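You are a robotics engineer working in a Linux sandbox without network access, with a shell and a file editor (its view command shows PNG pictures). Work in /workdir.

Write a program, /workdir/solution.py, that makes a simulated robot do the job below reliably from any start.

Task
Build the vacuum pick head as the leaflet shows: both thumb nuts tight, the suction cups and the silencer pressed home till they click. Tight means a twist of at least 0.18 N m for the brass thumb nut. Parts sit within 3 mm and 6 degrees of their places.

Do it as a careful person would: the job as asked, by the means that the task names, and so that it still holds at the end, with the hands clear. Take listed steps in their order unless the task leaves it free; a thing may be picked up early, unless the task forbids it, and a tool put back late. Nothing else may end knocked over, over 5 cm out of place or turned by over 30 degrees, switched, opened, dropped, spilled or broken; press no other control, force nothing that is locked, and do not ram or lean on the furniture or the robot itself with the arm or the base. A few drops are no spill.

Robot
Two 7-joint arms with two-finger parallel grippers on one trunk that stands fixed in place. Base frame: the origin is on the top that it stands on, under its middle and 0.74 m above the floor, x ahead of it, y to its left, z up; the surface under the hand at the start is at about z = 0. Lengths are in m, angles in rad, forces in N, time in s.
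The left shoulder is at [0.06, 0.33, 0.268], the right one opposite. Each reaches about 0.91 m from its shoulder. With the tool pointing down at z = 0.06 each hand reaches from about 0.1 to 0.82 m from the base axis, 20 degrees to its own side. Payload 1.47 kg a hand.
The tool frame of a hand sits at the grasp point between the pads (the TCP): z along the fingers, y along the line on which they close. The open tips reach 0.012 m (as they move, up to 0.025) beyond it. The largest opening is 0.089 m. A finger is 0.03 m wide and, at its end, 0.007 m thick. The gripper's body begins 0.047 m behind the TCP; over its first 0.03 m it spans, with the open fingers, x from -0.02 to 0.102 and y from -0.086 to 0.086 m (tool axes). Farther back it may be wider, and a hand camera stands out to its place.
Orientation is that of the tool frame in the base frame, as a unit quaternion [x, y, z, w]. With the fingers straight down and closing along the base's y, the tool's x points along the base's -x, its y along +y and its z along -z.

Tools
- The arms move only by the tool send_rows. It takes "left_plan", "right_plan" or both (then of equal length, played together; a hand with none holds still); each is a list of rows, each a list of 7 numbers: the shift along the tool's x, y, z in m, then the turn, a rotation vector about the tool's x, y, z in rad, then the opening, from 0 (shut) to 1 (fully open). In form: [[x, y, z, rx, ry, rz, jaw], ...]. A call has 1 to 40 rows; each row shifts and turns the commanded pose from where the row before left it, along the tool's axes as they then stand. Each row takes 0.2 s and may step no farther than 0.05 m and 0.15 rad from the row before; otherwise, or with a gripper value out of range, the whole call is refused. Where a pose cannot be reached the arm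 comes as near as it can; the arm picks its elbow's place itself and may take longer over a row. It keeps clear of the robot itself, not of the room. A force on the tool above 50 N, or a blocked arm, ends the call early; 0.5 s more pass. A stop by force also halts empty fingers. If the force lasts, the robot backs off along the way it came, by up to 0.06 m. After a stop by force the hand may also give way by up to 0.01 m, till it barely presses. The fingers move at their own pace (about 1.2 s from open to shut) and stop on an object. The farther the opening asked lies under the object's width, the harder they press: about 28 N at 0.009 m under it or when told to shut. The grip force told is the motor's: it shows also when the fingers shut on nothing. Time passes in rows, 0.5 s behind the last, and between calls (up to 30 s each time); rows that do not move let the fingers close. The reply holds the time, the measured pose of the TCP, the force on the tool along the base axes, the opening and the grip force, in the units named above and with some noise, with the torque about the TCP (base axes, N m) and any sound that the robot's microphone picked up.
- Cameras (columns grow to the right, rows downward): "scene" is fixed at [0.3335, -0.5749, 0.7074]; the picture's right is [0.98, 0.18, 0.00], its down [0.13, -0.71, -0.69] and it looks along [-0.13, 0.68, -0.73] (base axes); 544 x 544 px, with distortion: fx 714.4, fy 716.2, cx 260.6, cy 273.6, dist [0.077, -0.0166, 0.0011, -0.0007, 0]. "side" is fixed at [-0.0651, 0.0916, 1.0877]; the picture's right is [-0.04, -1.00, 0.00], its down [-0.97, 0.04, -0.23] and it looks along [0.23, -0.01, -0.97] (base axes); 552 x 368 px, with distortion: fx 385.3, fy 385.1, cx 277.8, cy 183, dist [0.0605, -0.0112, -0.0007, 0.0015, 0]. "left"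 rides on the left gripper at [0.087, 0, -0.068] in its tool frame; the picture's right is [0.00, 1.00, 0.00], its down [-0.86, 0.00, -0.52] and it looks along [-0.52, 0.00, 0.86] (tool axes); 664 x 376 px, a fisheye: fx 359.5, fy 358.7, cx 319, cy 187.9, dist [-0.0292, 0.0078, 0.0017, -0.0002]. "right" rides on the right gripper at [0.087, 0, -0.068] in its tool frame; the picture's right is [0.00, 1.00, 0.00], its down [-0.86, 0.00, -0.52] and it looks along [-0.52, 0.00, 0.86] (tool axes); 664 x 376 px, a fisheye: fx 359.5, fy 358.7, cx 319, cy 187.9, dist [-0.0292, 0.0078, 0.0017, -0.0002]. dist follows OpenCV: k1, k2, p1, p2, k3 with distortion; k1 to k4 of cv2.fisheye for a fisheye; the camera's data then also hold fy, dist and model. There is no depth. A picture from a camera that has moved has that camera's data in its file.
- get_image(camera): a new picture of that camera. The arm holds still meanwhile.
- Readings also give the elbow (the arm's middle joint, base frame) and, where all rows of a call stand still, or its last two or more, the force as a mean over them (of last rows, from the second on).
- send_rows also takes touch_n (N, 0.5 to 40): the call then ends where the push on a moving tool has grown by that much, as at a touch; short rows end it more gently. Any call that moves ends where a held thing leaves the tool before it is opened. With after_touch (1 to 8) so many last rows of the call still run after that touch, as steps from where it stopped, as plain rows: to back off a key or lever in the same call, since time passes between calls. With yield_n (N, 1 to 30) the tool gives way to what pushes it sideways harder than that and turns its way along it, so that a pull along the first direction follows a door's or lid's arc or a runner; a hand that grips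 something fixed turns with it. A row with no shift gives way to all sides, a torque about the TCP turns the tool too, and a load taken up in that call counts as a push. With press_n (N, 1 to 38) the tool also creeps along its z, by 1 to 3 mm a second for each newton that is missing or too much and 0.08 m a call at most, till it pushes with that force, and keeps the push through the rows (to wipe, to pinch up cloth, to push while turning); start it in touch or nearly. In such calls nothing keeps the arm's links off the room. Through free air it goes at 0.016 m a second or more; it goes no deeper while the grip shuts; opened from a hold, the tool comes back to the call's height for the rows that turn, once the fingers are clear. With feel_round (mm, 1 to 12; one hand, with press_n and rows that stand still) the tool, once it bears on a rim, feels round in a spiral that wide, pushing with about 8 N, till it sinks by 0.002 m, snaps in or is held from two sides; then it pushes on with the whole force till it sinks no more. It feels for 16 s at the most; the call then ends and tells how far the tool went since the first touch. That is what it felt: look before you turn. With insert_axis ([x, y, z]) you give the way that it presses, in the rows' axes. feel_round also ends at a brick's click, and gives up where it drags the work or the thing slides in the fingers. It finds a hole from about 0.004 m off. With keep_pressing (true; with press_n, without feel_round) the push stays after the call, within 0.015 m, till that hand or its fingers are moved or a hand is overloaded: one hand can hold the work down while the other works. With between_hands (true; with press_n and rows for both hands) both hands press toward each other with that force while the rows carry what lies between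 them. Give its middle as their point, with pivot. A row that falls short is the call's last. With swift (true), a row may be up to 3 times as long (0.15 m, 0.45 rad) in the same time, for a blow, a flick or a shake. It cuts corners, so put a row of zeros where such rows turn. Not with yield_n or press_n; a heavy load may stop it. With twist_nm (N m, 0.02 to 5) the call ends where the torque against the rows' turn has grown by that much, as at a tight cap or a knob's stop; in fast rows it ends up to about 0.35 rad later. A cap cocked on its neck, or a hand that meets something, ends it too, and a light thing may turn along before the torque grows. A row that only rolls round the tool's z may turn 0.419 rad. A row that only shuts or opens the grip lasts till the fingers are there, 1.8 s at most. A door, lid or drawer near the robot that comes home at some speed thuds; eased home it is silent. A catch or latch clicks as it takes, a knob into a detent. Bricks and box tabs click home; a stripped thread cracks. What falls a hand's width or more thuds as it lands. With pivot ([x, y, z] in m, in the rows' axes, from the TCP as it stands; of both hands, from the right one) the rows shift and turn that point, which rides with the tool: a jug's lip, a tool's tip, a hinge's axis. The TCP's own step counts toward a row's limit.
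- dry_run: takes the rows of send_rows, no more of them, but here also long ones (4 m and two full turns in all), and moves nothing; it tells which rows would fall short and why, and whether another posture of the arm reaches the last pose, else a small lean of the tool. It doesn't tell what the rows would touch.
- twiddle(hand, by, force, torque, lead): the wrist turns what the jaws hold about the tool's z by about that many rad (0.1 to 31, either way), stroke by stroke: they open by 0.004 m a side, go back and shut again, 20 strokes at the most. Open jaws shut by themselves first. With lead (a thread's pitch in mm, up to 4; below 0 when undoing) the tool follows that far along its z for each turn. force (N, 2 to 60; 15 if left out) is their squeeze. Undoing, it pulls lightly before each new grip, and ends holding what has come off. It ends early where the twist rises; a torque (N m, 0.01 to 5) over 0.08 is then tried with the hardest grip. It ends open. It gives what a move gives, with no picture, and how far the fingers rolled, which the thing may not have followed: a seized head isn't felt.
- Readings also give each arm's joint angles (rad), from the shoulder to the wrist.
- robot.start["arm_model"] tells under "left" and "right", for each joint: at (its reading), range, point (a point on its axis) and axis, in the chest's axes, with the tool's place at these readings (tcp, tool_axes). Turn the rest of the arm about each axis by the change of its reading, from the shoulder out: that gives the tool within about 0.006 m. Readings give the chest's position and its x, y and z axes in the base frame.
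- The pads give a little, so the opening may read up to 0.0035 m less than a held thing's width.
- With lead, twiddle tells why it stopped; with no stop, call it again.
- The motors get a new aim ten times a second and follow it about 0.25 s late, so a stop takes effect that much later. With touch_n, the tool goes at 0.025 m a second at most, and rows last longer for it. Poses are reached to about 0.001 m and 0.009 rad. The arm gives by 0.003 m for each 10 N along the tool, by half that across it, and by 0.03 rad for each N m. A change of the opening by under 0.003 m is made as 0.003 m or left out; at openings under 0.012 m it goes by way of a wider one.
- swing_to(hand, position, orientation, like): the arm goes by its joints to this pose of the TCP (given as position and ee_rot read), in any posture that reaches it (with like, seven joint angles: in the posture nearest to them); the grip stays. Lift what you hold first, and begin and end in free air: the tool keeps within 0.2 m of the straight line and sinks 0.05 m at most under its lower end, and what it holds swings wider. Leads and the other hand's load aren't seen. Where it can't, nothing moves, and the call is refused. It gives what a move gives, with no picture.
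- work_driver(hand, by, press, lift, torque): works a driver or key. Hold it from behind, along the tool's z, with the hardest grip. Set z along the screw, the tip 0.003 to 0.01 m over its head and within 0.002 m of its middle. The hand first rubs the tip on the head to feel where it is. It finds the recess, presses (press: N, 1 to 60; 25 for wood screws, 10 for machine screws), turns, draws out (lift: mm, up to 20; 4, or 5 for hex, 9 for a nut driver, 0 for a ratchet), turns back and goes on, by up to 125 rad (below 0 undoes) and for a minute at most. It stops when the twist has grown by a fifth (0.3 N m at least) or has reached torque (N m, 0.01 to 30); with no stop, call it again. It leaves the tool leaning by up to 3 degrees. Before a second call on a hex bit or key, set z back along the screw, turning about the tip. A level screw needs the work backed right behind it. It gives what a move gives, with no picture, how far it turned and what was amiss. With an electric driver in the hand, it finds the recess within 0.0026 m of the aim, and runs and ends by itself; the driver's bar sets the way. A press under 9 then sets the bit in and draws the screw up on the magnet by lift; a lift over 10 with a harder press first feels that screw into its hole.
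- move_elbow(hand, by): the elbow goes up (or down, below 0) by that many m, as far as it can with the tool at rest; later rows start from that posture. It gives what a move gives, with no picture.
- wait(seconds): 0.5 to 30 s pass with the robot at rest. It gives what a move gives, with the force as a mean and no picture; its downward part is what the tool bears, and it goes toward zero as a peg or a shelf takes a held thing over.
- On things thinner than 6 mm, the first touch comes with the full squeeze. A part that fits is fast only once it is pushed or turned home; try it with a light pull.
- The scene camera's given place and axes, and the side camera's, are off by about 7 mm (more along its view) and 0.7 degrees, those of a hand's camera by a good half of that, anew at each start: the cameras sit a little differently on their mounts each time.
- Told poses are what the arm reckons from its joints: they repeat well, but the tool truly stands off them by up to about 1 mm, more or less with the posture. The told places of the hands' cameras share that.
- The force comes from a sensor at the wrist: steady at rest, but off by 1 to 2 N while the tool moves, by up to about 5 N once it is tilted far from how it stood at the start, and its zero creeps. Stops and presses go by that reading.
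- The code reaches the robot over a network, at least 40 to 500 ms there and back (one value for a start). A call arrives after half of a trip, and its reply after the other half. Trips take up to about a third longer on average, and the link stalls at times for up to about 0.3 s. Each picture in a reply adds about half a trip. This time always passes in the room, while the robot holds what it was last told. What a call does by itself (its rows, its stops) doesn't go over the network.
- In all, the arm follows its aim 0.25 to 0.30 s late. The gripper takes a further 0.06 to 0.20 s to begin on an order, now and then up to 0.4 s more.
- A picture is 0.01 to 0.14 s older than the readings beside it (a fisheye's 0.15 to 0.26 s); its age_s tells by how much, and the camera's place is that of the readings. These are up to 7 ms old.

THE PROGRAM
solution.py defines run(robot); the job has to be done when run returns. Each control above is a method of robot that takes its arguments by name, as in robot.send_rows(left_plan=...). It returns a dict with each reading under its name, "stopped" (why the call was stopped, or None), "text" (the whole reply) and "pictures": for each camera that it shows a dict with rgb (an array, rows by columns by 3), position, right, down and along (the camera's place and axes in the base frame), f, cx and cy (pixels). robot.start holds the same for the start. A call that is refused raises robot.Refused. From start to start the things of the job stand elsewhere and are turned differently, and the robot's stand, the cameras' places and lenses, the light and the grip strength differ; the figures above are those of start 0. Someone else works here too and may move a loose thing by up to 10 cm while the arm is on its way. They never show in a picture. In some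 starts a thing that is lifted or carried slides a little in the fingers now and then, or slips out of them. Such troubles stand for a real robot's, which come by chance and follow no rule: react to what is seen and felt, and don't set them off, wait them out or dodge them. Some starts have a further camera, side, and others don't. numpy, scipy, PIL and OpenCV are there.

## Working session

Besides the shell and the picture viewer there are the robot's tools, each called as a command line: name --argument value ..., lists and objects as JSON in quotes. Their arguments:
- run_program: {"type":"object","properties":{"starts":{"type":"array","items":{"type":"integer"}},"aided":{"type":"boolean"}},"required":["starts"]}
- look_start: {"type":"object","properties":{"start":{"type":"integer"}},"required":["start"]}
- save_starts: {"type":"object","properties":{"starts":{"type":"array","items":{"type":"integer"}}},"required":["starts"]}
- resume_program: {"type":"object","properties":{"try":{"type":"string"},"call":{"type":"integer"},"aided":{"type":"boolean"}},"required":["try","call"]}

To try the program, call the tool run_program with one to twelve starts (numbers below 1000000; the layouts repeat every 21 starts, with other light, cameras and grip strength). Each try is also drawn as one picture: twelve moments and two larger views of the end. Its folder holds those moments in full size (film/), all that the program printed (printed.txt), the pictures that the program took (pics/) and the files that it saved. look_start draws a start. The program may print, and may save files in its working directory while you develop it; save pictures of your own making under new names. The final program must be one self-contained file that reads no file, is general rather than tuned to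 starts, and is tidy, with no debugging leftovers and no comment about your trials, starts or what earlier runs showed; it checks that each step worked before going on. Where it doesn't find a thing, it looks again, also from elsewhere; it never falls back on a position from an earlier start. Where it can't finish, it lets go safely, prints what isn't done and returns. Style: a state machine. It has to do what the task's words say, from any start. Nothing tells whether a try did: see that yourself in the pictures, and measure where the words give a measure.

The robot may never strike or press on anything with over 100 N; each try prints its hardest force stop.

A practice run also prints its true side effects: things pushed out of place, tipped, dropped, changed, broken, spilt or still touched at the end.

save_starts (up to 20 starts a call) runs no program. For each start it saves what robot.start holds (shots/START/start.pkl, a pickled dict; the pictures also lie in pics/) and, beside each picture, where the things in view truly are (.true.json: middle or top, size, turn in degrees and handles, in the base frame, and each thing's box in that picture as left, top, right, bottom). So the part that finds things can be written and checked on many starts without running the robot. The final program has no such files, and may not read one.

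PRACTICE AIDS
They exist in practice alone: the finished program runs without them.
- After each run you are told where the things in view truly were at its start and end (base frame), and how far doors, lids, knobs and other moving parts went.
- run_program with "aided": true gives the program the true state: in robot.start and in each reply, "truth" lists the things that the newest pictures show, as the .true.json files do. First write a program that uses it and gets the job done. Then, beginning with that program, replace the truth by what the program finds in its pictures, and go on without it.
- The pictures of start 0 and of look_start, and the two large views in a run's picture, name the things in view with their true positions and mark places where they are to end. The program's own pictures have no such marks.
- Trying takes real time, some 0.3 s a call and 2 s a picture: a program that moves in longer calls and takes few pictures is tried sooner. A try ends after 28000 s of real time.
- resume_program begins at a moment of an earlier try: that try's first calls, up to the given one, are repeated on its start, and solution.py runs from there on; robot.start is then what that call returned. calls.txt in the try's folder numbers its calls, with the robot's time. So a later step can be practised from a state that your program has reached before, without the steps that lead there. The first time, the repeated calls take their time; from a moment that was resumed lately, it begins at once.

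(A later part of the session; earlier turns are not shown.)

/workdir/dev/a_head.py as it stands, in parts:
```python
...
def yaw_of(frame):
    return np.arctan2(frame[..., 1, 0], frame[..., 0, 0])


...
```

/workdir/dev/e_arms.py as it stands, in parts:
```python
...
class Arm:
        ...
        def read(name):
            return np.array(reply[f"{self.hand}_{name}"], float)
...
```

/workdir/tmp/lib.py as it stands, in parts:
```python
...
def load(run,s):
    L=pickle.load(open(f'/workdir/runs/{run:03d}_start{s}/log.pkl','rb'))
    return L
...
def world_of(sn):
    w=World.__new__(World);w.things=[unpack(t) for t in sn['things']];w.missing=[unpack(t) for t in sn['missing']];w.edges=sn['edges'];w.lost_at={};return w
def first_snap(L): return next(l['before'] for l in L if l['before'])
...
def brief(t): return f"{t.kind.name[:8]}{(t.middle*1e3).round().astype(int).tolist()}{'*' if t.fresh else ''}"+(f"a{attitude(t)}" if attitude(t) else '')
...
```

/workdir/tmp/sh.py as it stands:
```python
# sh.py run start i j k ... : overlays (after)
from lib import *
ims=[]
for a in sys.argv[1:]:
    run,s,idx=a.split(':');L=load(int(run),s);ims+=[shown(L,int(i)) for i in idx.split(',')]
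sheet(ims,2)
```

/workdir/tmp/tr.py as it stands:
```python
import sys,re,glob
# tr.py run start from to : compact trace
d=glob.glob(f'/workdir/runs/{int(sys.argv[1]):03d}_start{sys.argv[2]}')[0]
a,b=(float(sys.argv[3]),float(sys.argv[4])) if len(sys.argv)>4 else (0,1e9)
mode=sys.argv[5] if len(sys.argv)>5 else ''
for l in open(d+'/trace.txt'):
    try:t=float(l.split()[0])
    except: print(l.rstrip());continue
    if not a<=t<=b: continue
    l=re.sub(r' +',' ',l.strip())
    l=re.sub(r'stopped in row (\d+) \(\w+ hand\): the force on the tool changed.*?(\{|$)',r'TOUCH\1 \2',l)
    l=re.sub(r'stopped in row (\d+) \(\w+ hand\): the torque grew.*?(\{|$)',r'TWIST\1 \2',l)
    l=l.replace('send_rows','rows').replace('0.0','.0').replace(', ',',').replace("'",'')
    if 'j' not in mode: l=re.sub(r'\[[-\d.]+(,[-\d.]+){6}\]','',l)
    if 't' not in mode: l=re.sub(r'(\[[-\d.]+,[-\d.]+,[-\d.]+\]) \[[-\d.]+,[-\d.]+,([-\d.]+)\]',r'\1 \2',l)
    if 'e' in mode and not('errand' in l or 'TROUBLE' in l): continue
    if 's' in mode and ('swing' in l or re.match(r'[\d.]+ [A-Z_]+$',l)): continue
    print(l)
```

```bash
cd /workdir/tmp && export OMP_NUM_THREADS=1; python tr.py 037 189 0 130 j | cut -c1-250; cat > t94.py <<'E'
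from lib import *
run,s=int(sys.argv[1]),int(sys.argv[2]);L=load(run,s)
for i in map(int,sys.argv[3].split(',')):
    sn=L[i].get('after') or L[i]['before'] or first_snap(L);w=world_of(sn)
    print(i,' '.join(brief(t)+(f'y{np.degrees(yaw_of(t.frame)):.0f}' if not t.kind.round else '') for t in w.things),'| missing',[t.kind.name for t in w.missing])
E
python t94.py 37 189 8,9,10; python t94.py 37 194 8,14,15,29
```

```text
.0 SURVEY
1.1 rows l 2 [0.5063 0.3690 0.3301] [.0,-0.3,-0.3] -.01 .0889 [1.2,1.0,-2.0,1.8,0.9,1.8,2.3]
2.3 rows r 3 [0.4573 -.0689 0.3299] [.0,0.1,0.1] .0 .0889 [0.5,-.0,0.1,1.8,.0,1.4,-2.6]
5.5 swing_to r 0 [0.3467 -0.6496 0.3678] [0.2,-0.2,0.5] .01 .0889 [-0.9,-0.2,.0,1.8,-.0,1.5,-1.3]
8.6 swing_to r 0 [-0.1845 -0.6207 0.4002] [0.1,0.4,0.1] .0 .0889 [-2.2,-0.3,-0.1,1.9,-.0,1.6,.0]
10.7 swing_to l 0 [0.3910 0.1834 0.1797] [-0.9,0.6,.0] .07 .0889 [1.1,0.2,-1.0,2.1,0.4,1.5,1.2]
12.9 swing_to l 0 [0.2043 .0338 0.3303] [0.1,0.4,1.2] -.01 .0889 [1.1,-0.7,.0,2.4,.0,1.2,-.0]
14.7 rows l 1 [0.2046 .0330 0.3302] [0.5,0.2,0.4] -.01 .014 [1.1,-0.7,.0,2.4,.0,1.2,-.0]
15.8 picture 0
17.7 swing_to l 0 [0.3840 0.2677 0.3301] [0.4,-0.3,0.3] .0 .014 [0.2,-0.7,.0,2.4,.0,1.2,-.0]
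18.9 rows l 1 [0.3840 0.2676 0.3300] [0.3,-0.5,0.4] .0 .0299 [0.2,-0.7,.0,2.4,.0,1.2,-.0]
2.0 picture 1
22.1 swing_to l 0 [0.3051 0.5510 0.3299] [0.6,-0.7,0.1] .03 .0299 [-0.7,-0.7,.0,2.4,.0,1.2,-.0]
23.6 rows l 1 [0.3052 0.5509 0.3299] [0.7,-0.8,.0] .03 .0601 [-0.7,-0.7,.0,2.4,.0,1.2,-.0]
24.6 picture 2
26.7 swing_to l 0 [.0304 0.6585 0.3297] [0.3,-0.5,-0.2] .01 .0601 [-1.6,-0.7,-.0,2.4,-.0,1.2,.0]
28.1 rows l 1 [.0314 0.6589 0.3297] [0.6,-0.5,.0] .01 .0889 [-1.6,-0.7,-.0,2.4,-.0,1.2,.0]
29.2 picture 3
32.9 swing_to l 0 [-0.1845 0.6209 0.3995] [0.3,-0.1,-0.1] .0 .0889 [-2.2,-0.3,-0.1,1.9,-.0,1.6,.0]
34.4 swing_to r 0 [.0314 -0.6585 0.3300] [0.2,0.3,0.5] .0 .0889 [-1.6,-0.7,-.0,2.4,-.0,1.2,.0]
35.5 picture 4
37.4 swing_to r 0 [0.3058 -0.5505 0.3296] [0.1,0.3,0.2] .0 .0889 [-0.7,-0.7,.0,2.4,.0,1.2,-.0]
38.9 rows r 1 [0.3050 -0.5510 0.3295] [0.2,0.4,0.1] -.02 .0601 [-0.7,-0.7,.0,2.4,.0,1.2,-.0]
39.9 picture 5
41.9 swing_to r 0 [0.3840 -0.2670 0.3297] [-0.2,0.2,0.3] -.01 .0601 [0.2,-0.7,.0,2.4,.0,1.2,-.0]
43.1 rows r 1 [0.3840 -0.2672 0.3296] [.0,0.2,0.4] -.01 .0299 [0.2,-0.7,.0,2.4,.0,1.2,-.0]
44.2 picture 6
46.1 swing_to r 0 [0.2041 -.0332 0.3298] [.0,0.3,0.1] .0 .0299 [1.1,-0.7,.0,2.4,.0,1.2,-.0]
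47.4 rows r 1 [0.2045 -.0334 0.3297] [0.3,.0,0.2] .01 .014 [1.1,-0.7,.0,2.4,.0,1.2,-.0]
48.5 picture 7
48.5 CHOOSE
48.5 SEARCH
61.5 swing_to r 0 [.0895 -0.1211 0.1225] [0.1,0.1,-0.4] .01 .014 [1.4,-0.5,.0,2.8,.0,1.2,0.1]
63.3 rows r 1 [.0898 -0.1210 0.1231] [-0.2,0.4,0.1] .02 .0889 [1.4,-0.5,.0,2.8,.0,1.2,0.1]
64.4 picture 8
64.4 CHOOSE
64.4 SEARCH
68.0 swing_to r 0 [0.1025 -.0326 0.1938] [0.3,0.4,-0.3] .0 .0889 [1.3,-0.2,0.1,2.4,.0,1.4,0.1]
69.5 swing_to r 0 [.0717 .0497 0.1177] [-0.1,.0,-0.1] .0 .0889 [1.5,-0.1,0.1,2.5,.0,0.7,0.5]
70.6 picture 9
70.6 CHOOSE
70.6 SEARCH
74.0 swing_to r 0 [0.2640 -0.1867 0.1291] [-4.4,4.3,1.9] 0.27 .09 [0.6,-0.7,0.1,2.9,-.0,0.9,0.5] stopped (right hand): the force on the tool passed its limit at 56 N (the readings are from after the stop); t
74.0 TROUBLE SEARCH stopped (right hand): the force on the tool passed its limit at 56 N (the readings are from after the stop); the commanded pose is now the measured one
74.0 RECOVER
76.2 picture 10
76.2 CHOOSE
76.2 SEARCH
78.7 swing_to r 0 [0.2702 -0.2319 0.1989] [-2.3,1.6,-0.7] .07 .0889 [0.4,-0.9,.0,2.8,.0,1.2,0.4]
79.7 picture 11
79.7 CHOOSE
79.7 errand right manifold att 0 -> aside cost 2.0 open .064 lean -15 [0.1599 0.2307 .0307] [0.2800 0.1600 .0000] cpu 1.7
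79.7 APPROACH
86.1 swing_to r 0 [0.1598 0.2203 0.1143] [.0,.0,.0] .0 .0889 [1.4,0.3,.0,2.1,0.1,0.5,2.9]
87.3 rows r 1 [0.1598 0.2203 0.1143] [-0.1,0.3,0.2] .0 .064 [1.4,0.3,.0,2.1,0.1,0.5,2.9]
88.3 picture 12
88.3 CHOOSE
88.3 errand right manifold att 0 -> aside cost 1.6 open .064 lean -15 [0.1598 0.2304 .0306] [0.2800 0.1600 .0000] cpu 1.5
88.3 GRASP
92.1 rows r 4 [0.1602 0.2255 .0498] [-0.1,0.2,.0] .0 .064 [1.4,0.4,.0,2.1,0.1,0.3,2.8]
93.9 rows r 6 {touch_n: 4} [0.1604 0.2306 .0309] [0.4,0.3,0.3] .02 .064 [1.4,0.5,-.0,2.1,0.2,0.3,2.8]
95.9 rows r 1 [0.1600 0.2305 .0307] [0.4,0.8,0.4] 0.13 .0481 [1.4,0.5,-.0,2.1,0.2,0.3,2.8]
97.7 rows r 6 [0.1727 0.2208 0.1143] [0.5,0.5,-6.9] .03 .0481 [1.4,0.3,-.0,2.1,0.1,0.5,2.8]
97.7 CARRY
100.1 swing_to r 0 [0.2154 -0.1746 0.1500] [0.3,0.6,-6.7] .02 .0481 [0.8,-0.9,.0,3.0,.0,1.1,1.5]
102.7 swing_to r 0 [0.2361 0.2234 0.1139] [.0,-0.1,-6.6] .01 .0481 [1.2,0.7,.0,1.4,0.1,1.3,0.4]
103.8 picture 13
103.8 SET_DOWN
106.6 rows r 6 [0.2828 0.1633 .0519] [.0,-0.3,-6.7] .0 .0481 [1.1,0.6,.0,1.6,0.1,1.1,0.3]
109.1 rows r 8 {touch_n: 3} [0.2824 0.1624 .0311] [-0.2,0.2,-6.1] .02 .0481 [1.1,0.7,.0,1.6,0.1,1.1,0.3] TOUCH8 
109.1 RELEASE
110.3 rows r 1 [0.2826 0.1628 .0312] [0.1,.0,0.1] .0 .0637 [1.1,0.7,.0,1.6,0.1,1.1,0.3]
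111.7 rows r 4 [0.2894 0.1695 0.1145] [0.2,0.2,-0.4] .01 .0637 [1.1,0.6,.0,1.5,0.1,1.3,0.3]
112.8 picture 14
112.8 CHOOSE
112.8 errand right filter att 0 -> filter in its pocket cost 2.9 open .038 lean -15 [.0862 0.1835 .0311] [0.2620 0.1427 .0143] cpu 2.0
112.8 APPROACH
119.4 swing_to r 0 [.0881 0.1728 0.1147] [.0,0.4,-0.1] .01 .0637 [1.5,0.1,-.0,2.3,0.1,0.4,2.8]
120.7 rows r 1 [.0882 0.1729 0.1147] [-0.2,0.7,-0.2] .0 .0377 [1.5,0.1,-.0,2.3,0.1,0.4,2.8]
121.7 picture 15
121.7 CHOOSE
121.7 errand right filter att 0 -> filter in its pocket cost 2.8 open .038 lean -15 [.0868 0.1833 .0312] [0.2620 0.1427 .0143] cpu 0.6
121.7 GRASP
124.8 rows r 4 [.0880 0.1782 .0503] [-0.3,0.3,0.5] .0 .0377 [1.5,0.3,.0,2.3,0.2,0.3,2.8]
126.7 rows r 6 {touch_n: 4} [.0866 0.1833 .0312] [-0.1,0.2,-0.3] .0 .0377 [1.5,0.4,.0,2.3,0.2,0.2,2.8]
128.1 rows r 1 [.0866 0.1834 .0313] [-0.2,0.3,0.1] -.01 .0216 [1.5,0.4,.0,2.3,0.2,0.2,2.8]
13.0 rows r 6 [.0894 0.1679 0.1154] [.0,0.3,-0.1] .01 .0216 [1.5,0.1,.0,2.3,0.1,0.4,2.8]
13.0 CARRY
8 gasket[146, 510, 15]y76 manifold[160, 235, 12]y-90 cup plat[283, 416, 10]y62 plate re[190, 499, 6]y76 filter[86, 188, 6]y98 suction [282, 268, 13] thumb nu[72, 50, 8] suction [91, 23, 8]a1 suction [9, 226, 13] peg boar[173, -111, 8]*y109 silencer[79, -158, 19]* suction [271, -231, 8]*a1 suction [158, -252, 12]* | missing ['leaflet']
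9 gasket[146, 510, 15]y76 manifold[160, 235, 12]y-90 cup plat[283, 416, 10]y62 plate re[190, 499, 6]y76 filter[86, 188, 6]y98 suction [282, 268, 13] suction [9, 226, 13] peg boar[173, -111, 8]y109 silencer[79, -158, 19] suction [158, -252, 12] thumb nu[71, 50, 8]* suction [91, 23, 8]*a1 | missing ['leaflet']
10 gasket[146, 510, 15]y76 manifold[160, 235, 12]y-90 cup plat[283, 416, 10]y62 plate re[190, 499, 6]y76 filter[86, 188, 6]y98 suction [282, 268, 13] suction [9, 226, 13] silencer[79, -158, 19] suction [158, -252, 12] thumb nu[71, 50, 8] suction [91, 23, 8]a1 peg boar[164, -115, 8]*y103 thumb nu[287, -61, 8]* | missing ['leaflet']
8 leaflet[-176, 166, 2]y85 gasket[223, -137, 15]y74 peg boar[101, 527, 8]y89 plate re[182, -125, 7]y74 suction [16, 657, 13] silencer[193, 621, 19] suction [198, 586, 13] suction [25, 415, 13] thumb nu[246, 425, 8] suction [326, 417, 12] suction [289, 451, 13] manifold[191, 213, 12]*y90 cup plat[164, -94, 18]*y69 thumb nu[316, 244, 8]* | missing ['filter']
14 peg boar[101, 527, 8]y89 suction [16, 657, 13] silencer[193, 621, 19] suction [25, 415, 13] suction [326, 417, 12] suction [289, 451, 13] gasket[223, -139, 16]y74 plate re[181, -126, 7]y74 filter[14, 297, 7]y135 leaflet[-180, 173, 2]y84 thumb nu[315, 246, 8] thumb nu[242, 421, 8] suction [196, 584, 8]a1 cup plat[163, -93, 18]*y68 | missing []
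15 peg boar[101, 527, 8]y89 suction [16, 657, 13] silencer[193, 621, 19] suction [25, 415, 13] filter[14, 297, 7]y135 leaflet[-180, 173, 2]y84 thumb nu[315, 246, 8] thumb nu[242, 421, 8] suction [196, 584, 8]a1 gasket[223, -137, 16]*y74 plate re[181, -125, 7]*y74 cup plat[162, -93, 18]*y68 manifold[300, 38, 12]*y105 suction [326, 417, 12] suction [289, 451, 13] | missing []
29 peg boar[101, 527, 8]y89 suction [16, 657, 13] silencer[193, 621, 19] filter[14, 297, 7]y135 leaflet[-180, 173, 2]y84 thumb nu[315, 246, 8] thumb nu[242, 421, 8] suction [196, 584, 8]a1 suction [326, 417, 12] suction [24, 407, 12] suction [295, 476, 13] suction [289, 451, 13] gasket[222, -137, 16]y74 plate re[180, -126, 7]y74 cup plat[163, -92, 18]y69 manifold[301, 40, 11]*y105 | missing []
```

View /workdir/runs/037_start189/film.png

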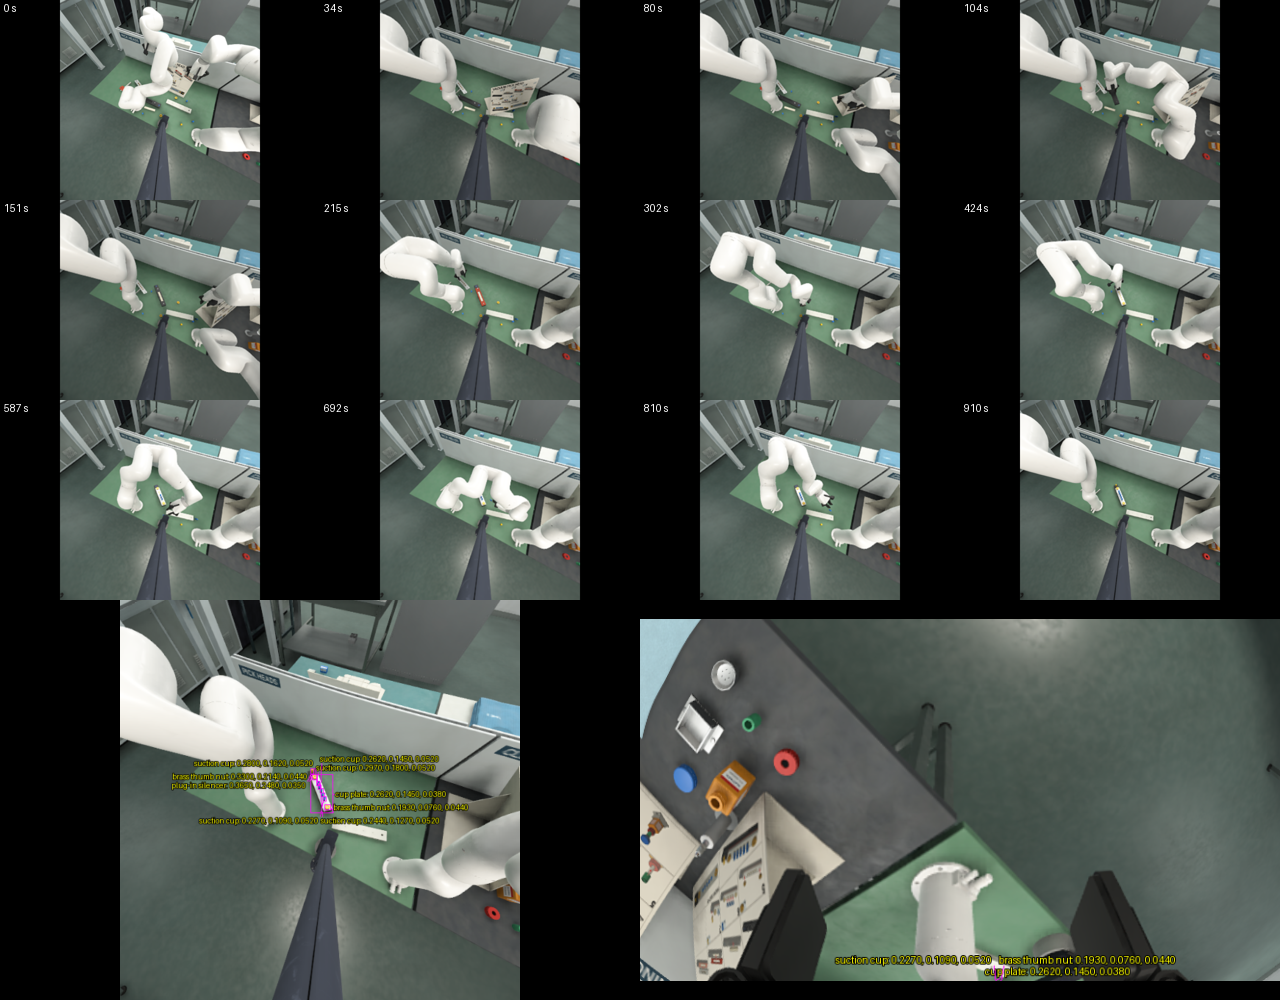

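```bash
cd /workdir/tmp && export OMP_NUM_THREADS=1 && cat > t95.py <<'E'
import glob,re,pickle,numpy as np
seen={}
for f in sorted(glob.glob('/workdir/runs/0*_start*/trace.txt')):
    L=open(f).read().split('\n')
    if len(L)<4 or 'SURVEY' not in L[0]: continue
    s=int(f.split('start')[1].split('/')[0]);qs=[];low=9
    for l in L[1:3]:
        m=re.findall(r'\[[^\]]*\]',l)
        if len(m)>3: qs.append((m[0],m[3]))
    for l in L[3:]:
        if 'CHOOSE' in l: break
        if 'swing_to' in l: low=min(low,float(re.findall(r'\[[^\]]*\]',l)[0].strip('[]').split()[2]))
    seen[s]=(qs,low)
n=0
for s,(qs,low) in sorted(seen.items()):
    if low<.3 or any(abs(eval(q[1])[2])>1.2 for q in qs): print(s,s%21,low,qs);n+=1
print(n,len(seen),len(glob.glob('/workdir/shots/*')))
E
python t95.py | cut -c1-220; python sh.py 037:194:1,2,9,10,11,12
```

```text
189 0 0.1797 [('[0.5063 0.3690 0.3301]', '[1.2, 1.0, -2.0, 1.8, 0.9, 1.8, 2.3]'), ('[0.4573 -0.0689 0.3299]', '[0.5, -0.0, 0.1, 1.8, 0.0, 1.4, -2.6]')]
1 94 40
```

View /workdir/tmp/m.png

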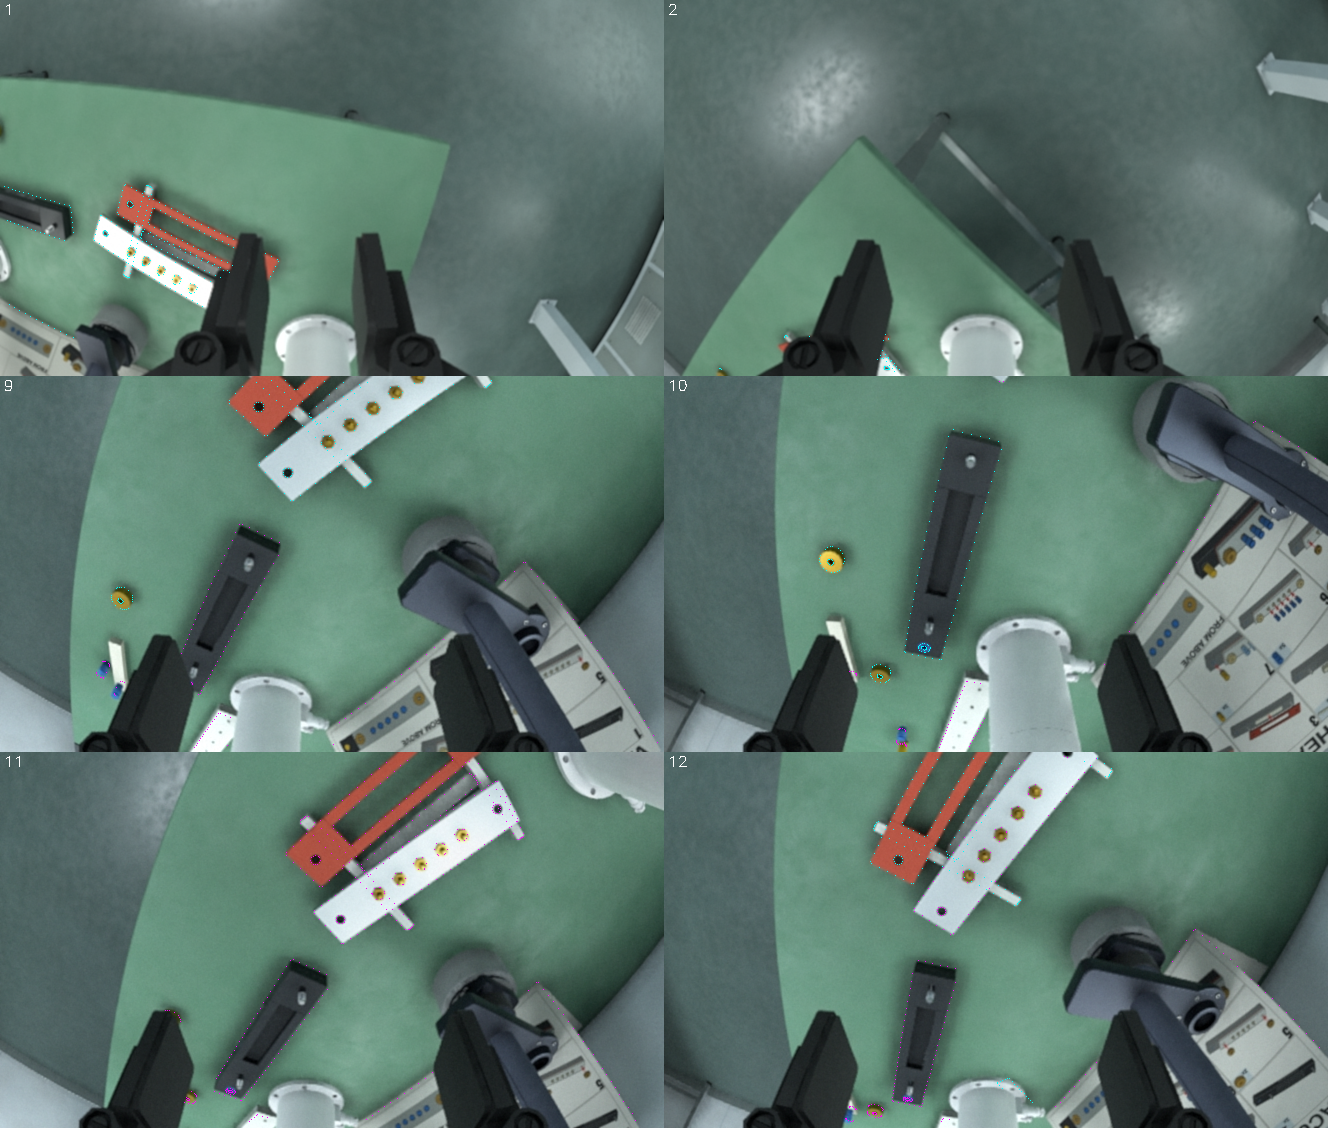

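```bash
cd /workdir/tmp && export OMP_NUM_THREADS=1 && cat t80.py; python t80.py 37 194; python t80.py 33 173; python sh.py 037:194:4,5,6,7
```

```text
from lib import *
L=load(int(sys.argv[1]),sys.argv[2]);views=[view_at(L,i) for i in range(8)]
w=World(views);print([brief(t) for t in w.things])
f=next(t for t in w.things+w.missing if t.kind is FILTER)
print([k.name for k in FLAT_KINDS])
others=Solids.of([t for t in w.things if not t.kind.round and FLAT_KINDS.index(t.kind)<FLAT_KINDS.index(FILTER)])
for fr in likely_places(f,views,others):
    r=fit_flat(f,fr,views,others,(12,8,4,3));print(fr[:3,3].round(3),r.frame[:3,3].round(3),round(r.quality,2),round(r.shown,2),round(r.count,1))
tr=next(t for t in truth_of(L[:8]) if t['name']=='sintered filter');fr=flat(*tr['centre'][:2],rad(tr['yaw']))
r=fit_flat(f,fr,views,others,(12,8,4,3));print('true',fr[:3,3].round(3),r.frame[:3,3].round(3),round(r.quality,2),round(r.shown,2),round(r.count,1))
sheet([draw(v,[(FILTER,fr)]) for v in views if v.shows(fr[None,:3,3]+[0,0,.013],Solids([])).all()])
['leaflet[-176, 166, 2]*', 'gasket[223, -137, 15]*', 'manifold[191, 215, 11]*', 'cup plat[164, -93, 18]*', 'peg boar[101, 527, 8]*', 'plate re[182, -125, 7]*', 'suction [16, 657, 13]*', 'silencer[193, 621, 19]*', 'suction [198, 586, 13]*', 'suction [25, 415, 13]*', 'thumb nu[246, 425, 8]*', 'suction [326, 417, 12]*', 'suction [289, 451, 13]*', 'thumb nu[317, 243, 8]*']
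['leaflet', 'gasket', 'manifold', 'cup plate', 'peg board', 'plate rest', 'filter']
[0.304 0.4   0.   ] [ 0.303  0.4   -0.   ] 0.47 3.07 32.1
[0.308 0.368 0.   ] [ 0.309  0.375 -0.   ] 0.33 3.0 30.1
[0.296 0.432 0.   ] [ 0.296  0.432 -0.   ] 0.0 3.2 35.1
[0.096 0.292 0.   ] [ 0.097  0.293 -0.   ] 0.14 1.77 21.0
true [0.301 0.4   0.   ] [ 0.303  0.4   -0.   ] 0.46 3.07 32.0
['leaflet[-176, 166, 2]*', 'gasket[223, -138, 15]*', 'manifold[190, 214, 11]*', 'cup plat[163, -93, 18]*', 'peg boar[101, 526, 7]*', 'plate re[181, -125, 7]*', 'filter[302, 400, 6]*', 'suction [16, 657, 13]*', 'silencer[192, 620, 19]*', 'suction [197, 585, 13]*', 'suction [26, 414, 13]*', 'thumb nu[244, 425, 8]*', 'suction [325, 417, 13]*', 'suction [292, 445, 25]*', 'thumb nu[316, 244, 8]*']
['leaflet', 'gasket', 'manifold', 'cup plate', 'peg board', 'plate rest', 'filter']
[0.304 0.4   0.   ] [ 0.302  0.4   -0.   ] 0.79 3.0 30.1
[0.308 0.368 0.   ] [ 0.308  0.372 -0.   ] 0.23 3.0 30.1
[0.296 0.432 0.   ] [ 0.296  0.429 -0.   ] 0.03 3.07 32.1
[0.092 0.292 0.   ] [ 0.093  0.289 -0.   ] 0.2 1.83 20.0
true [0.301 0.4   0.   ] [ 0.302  0.4   -0.   ] 0.79 3.0 30.0
```

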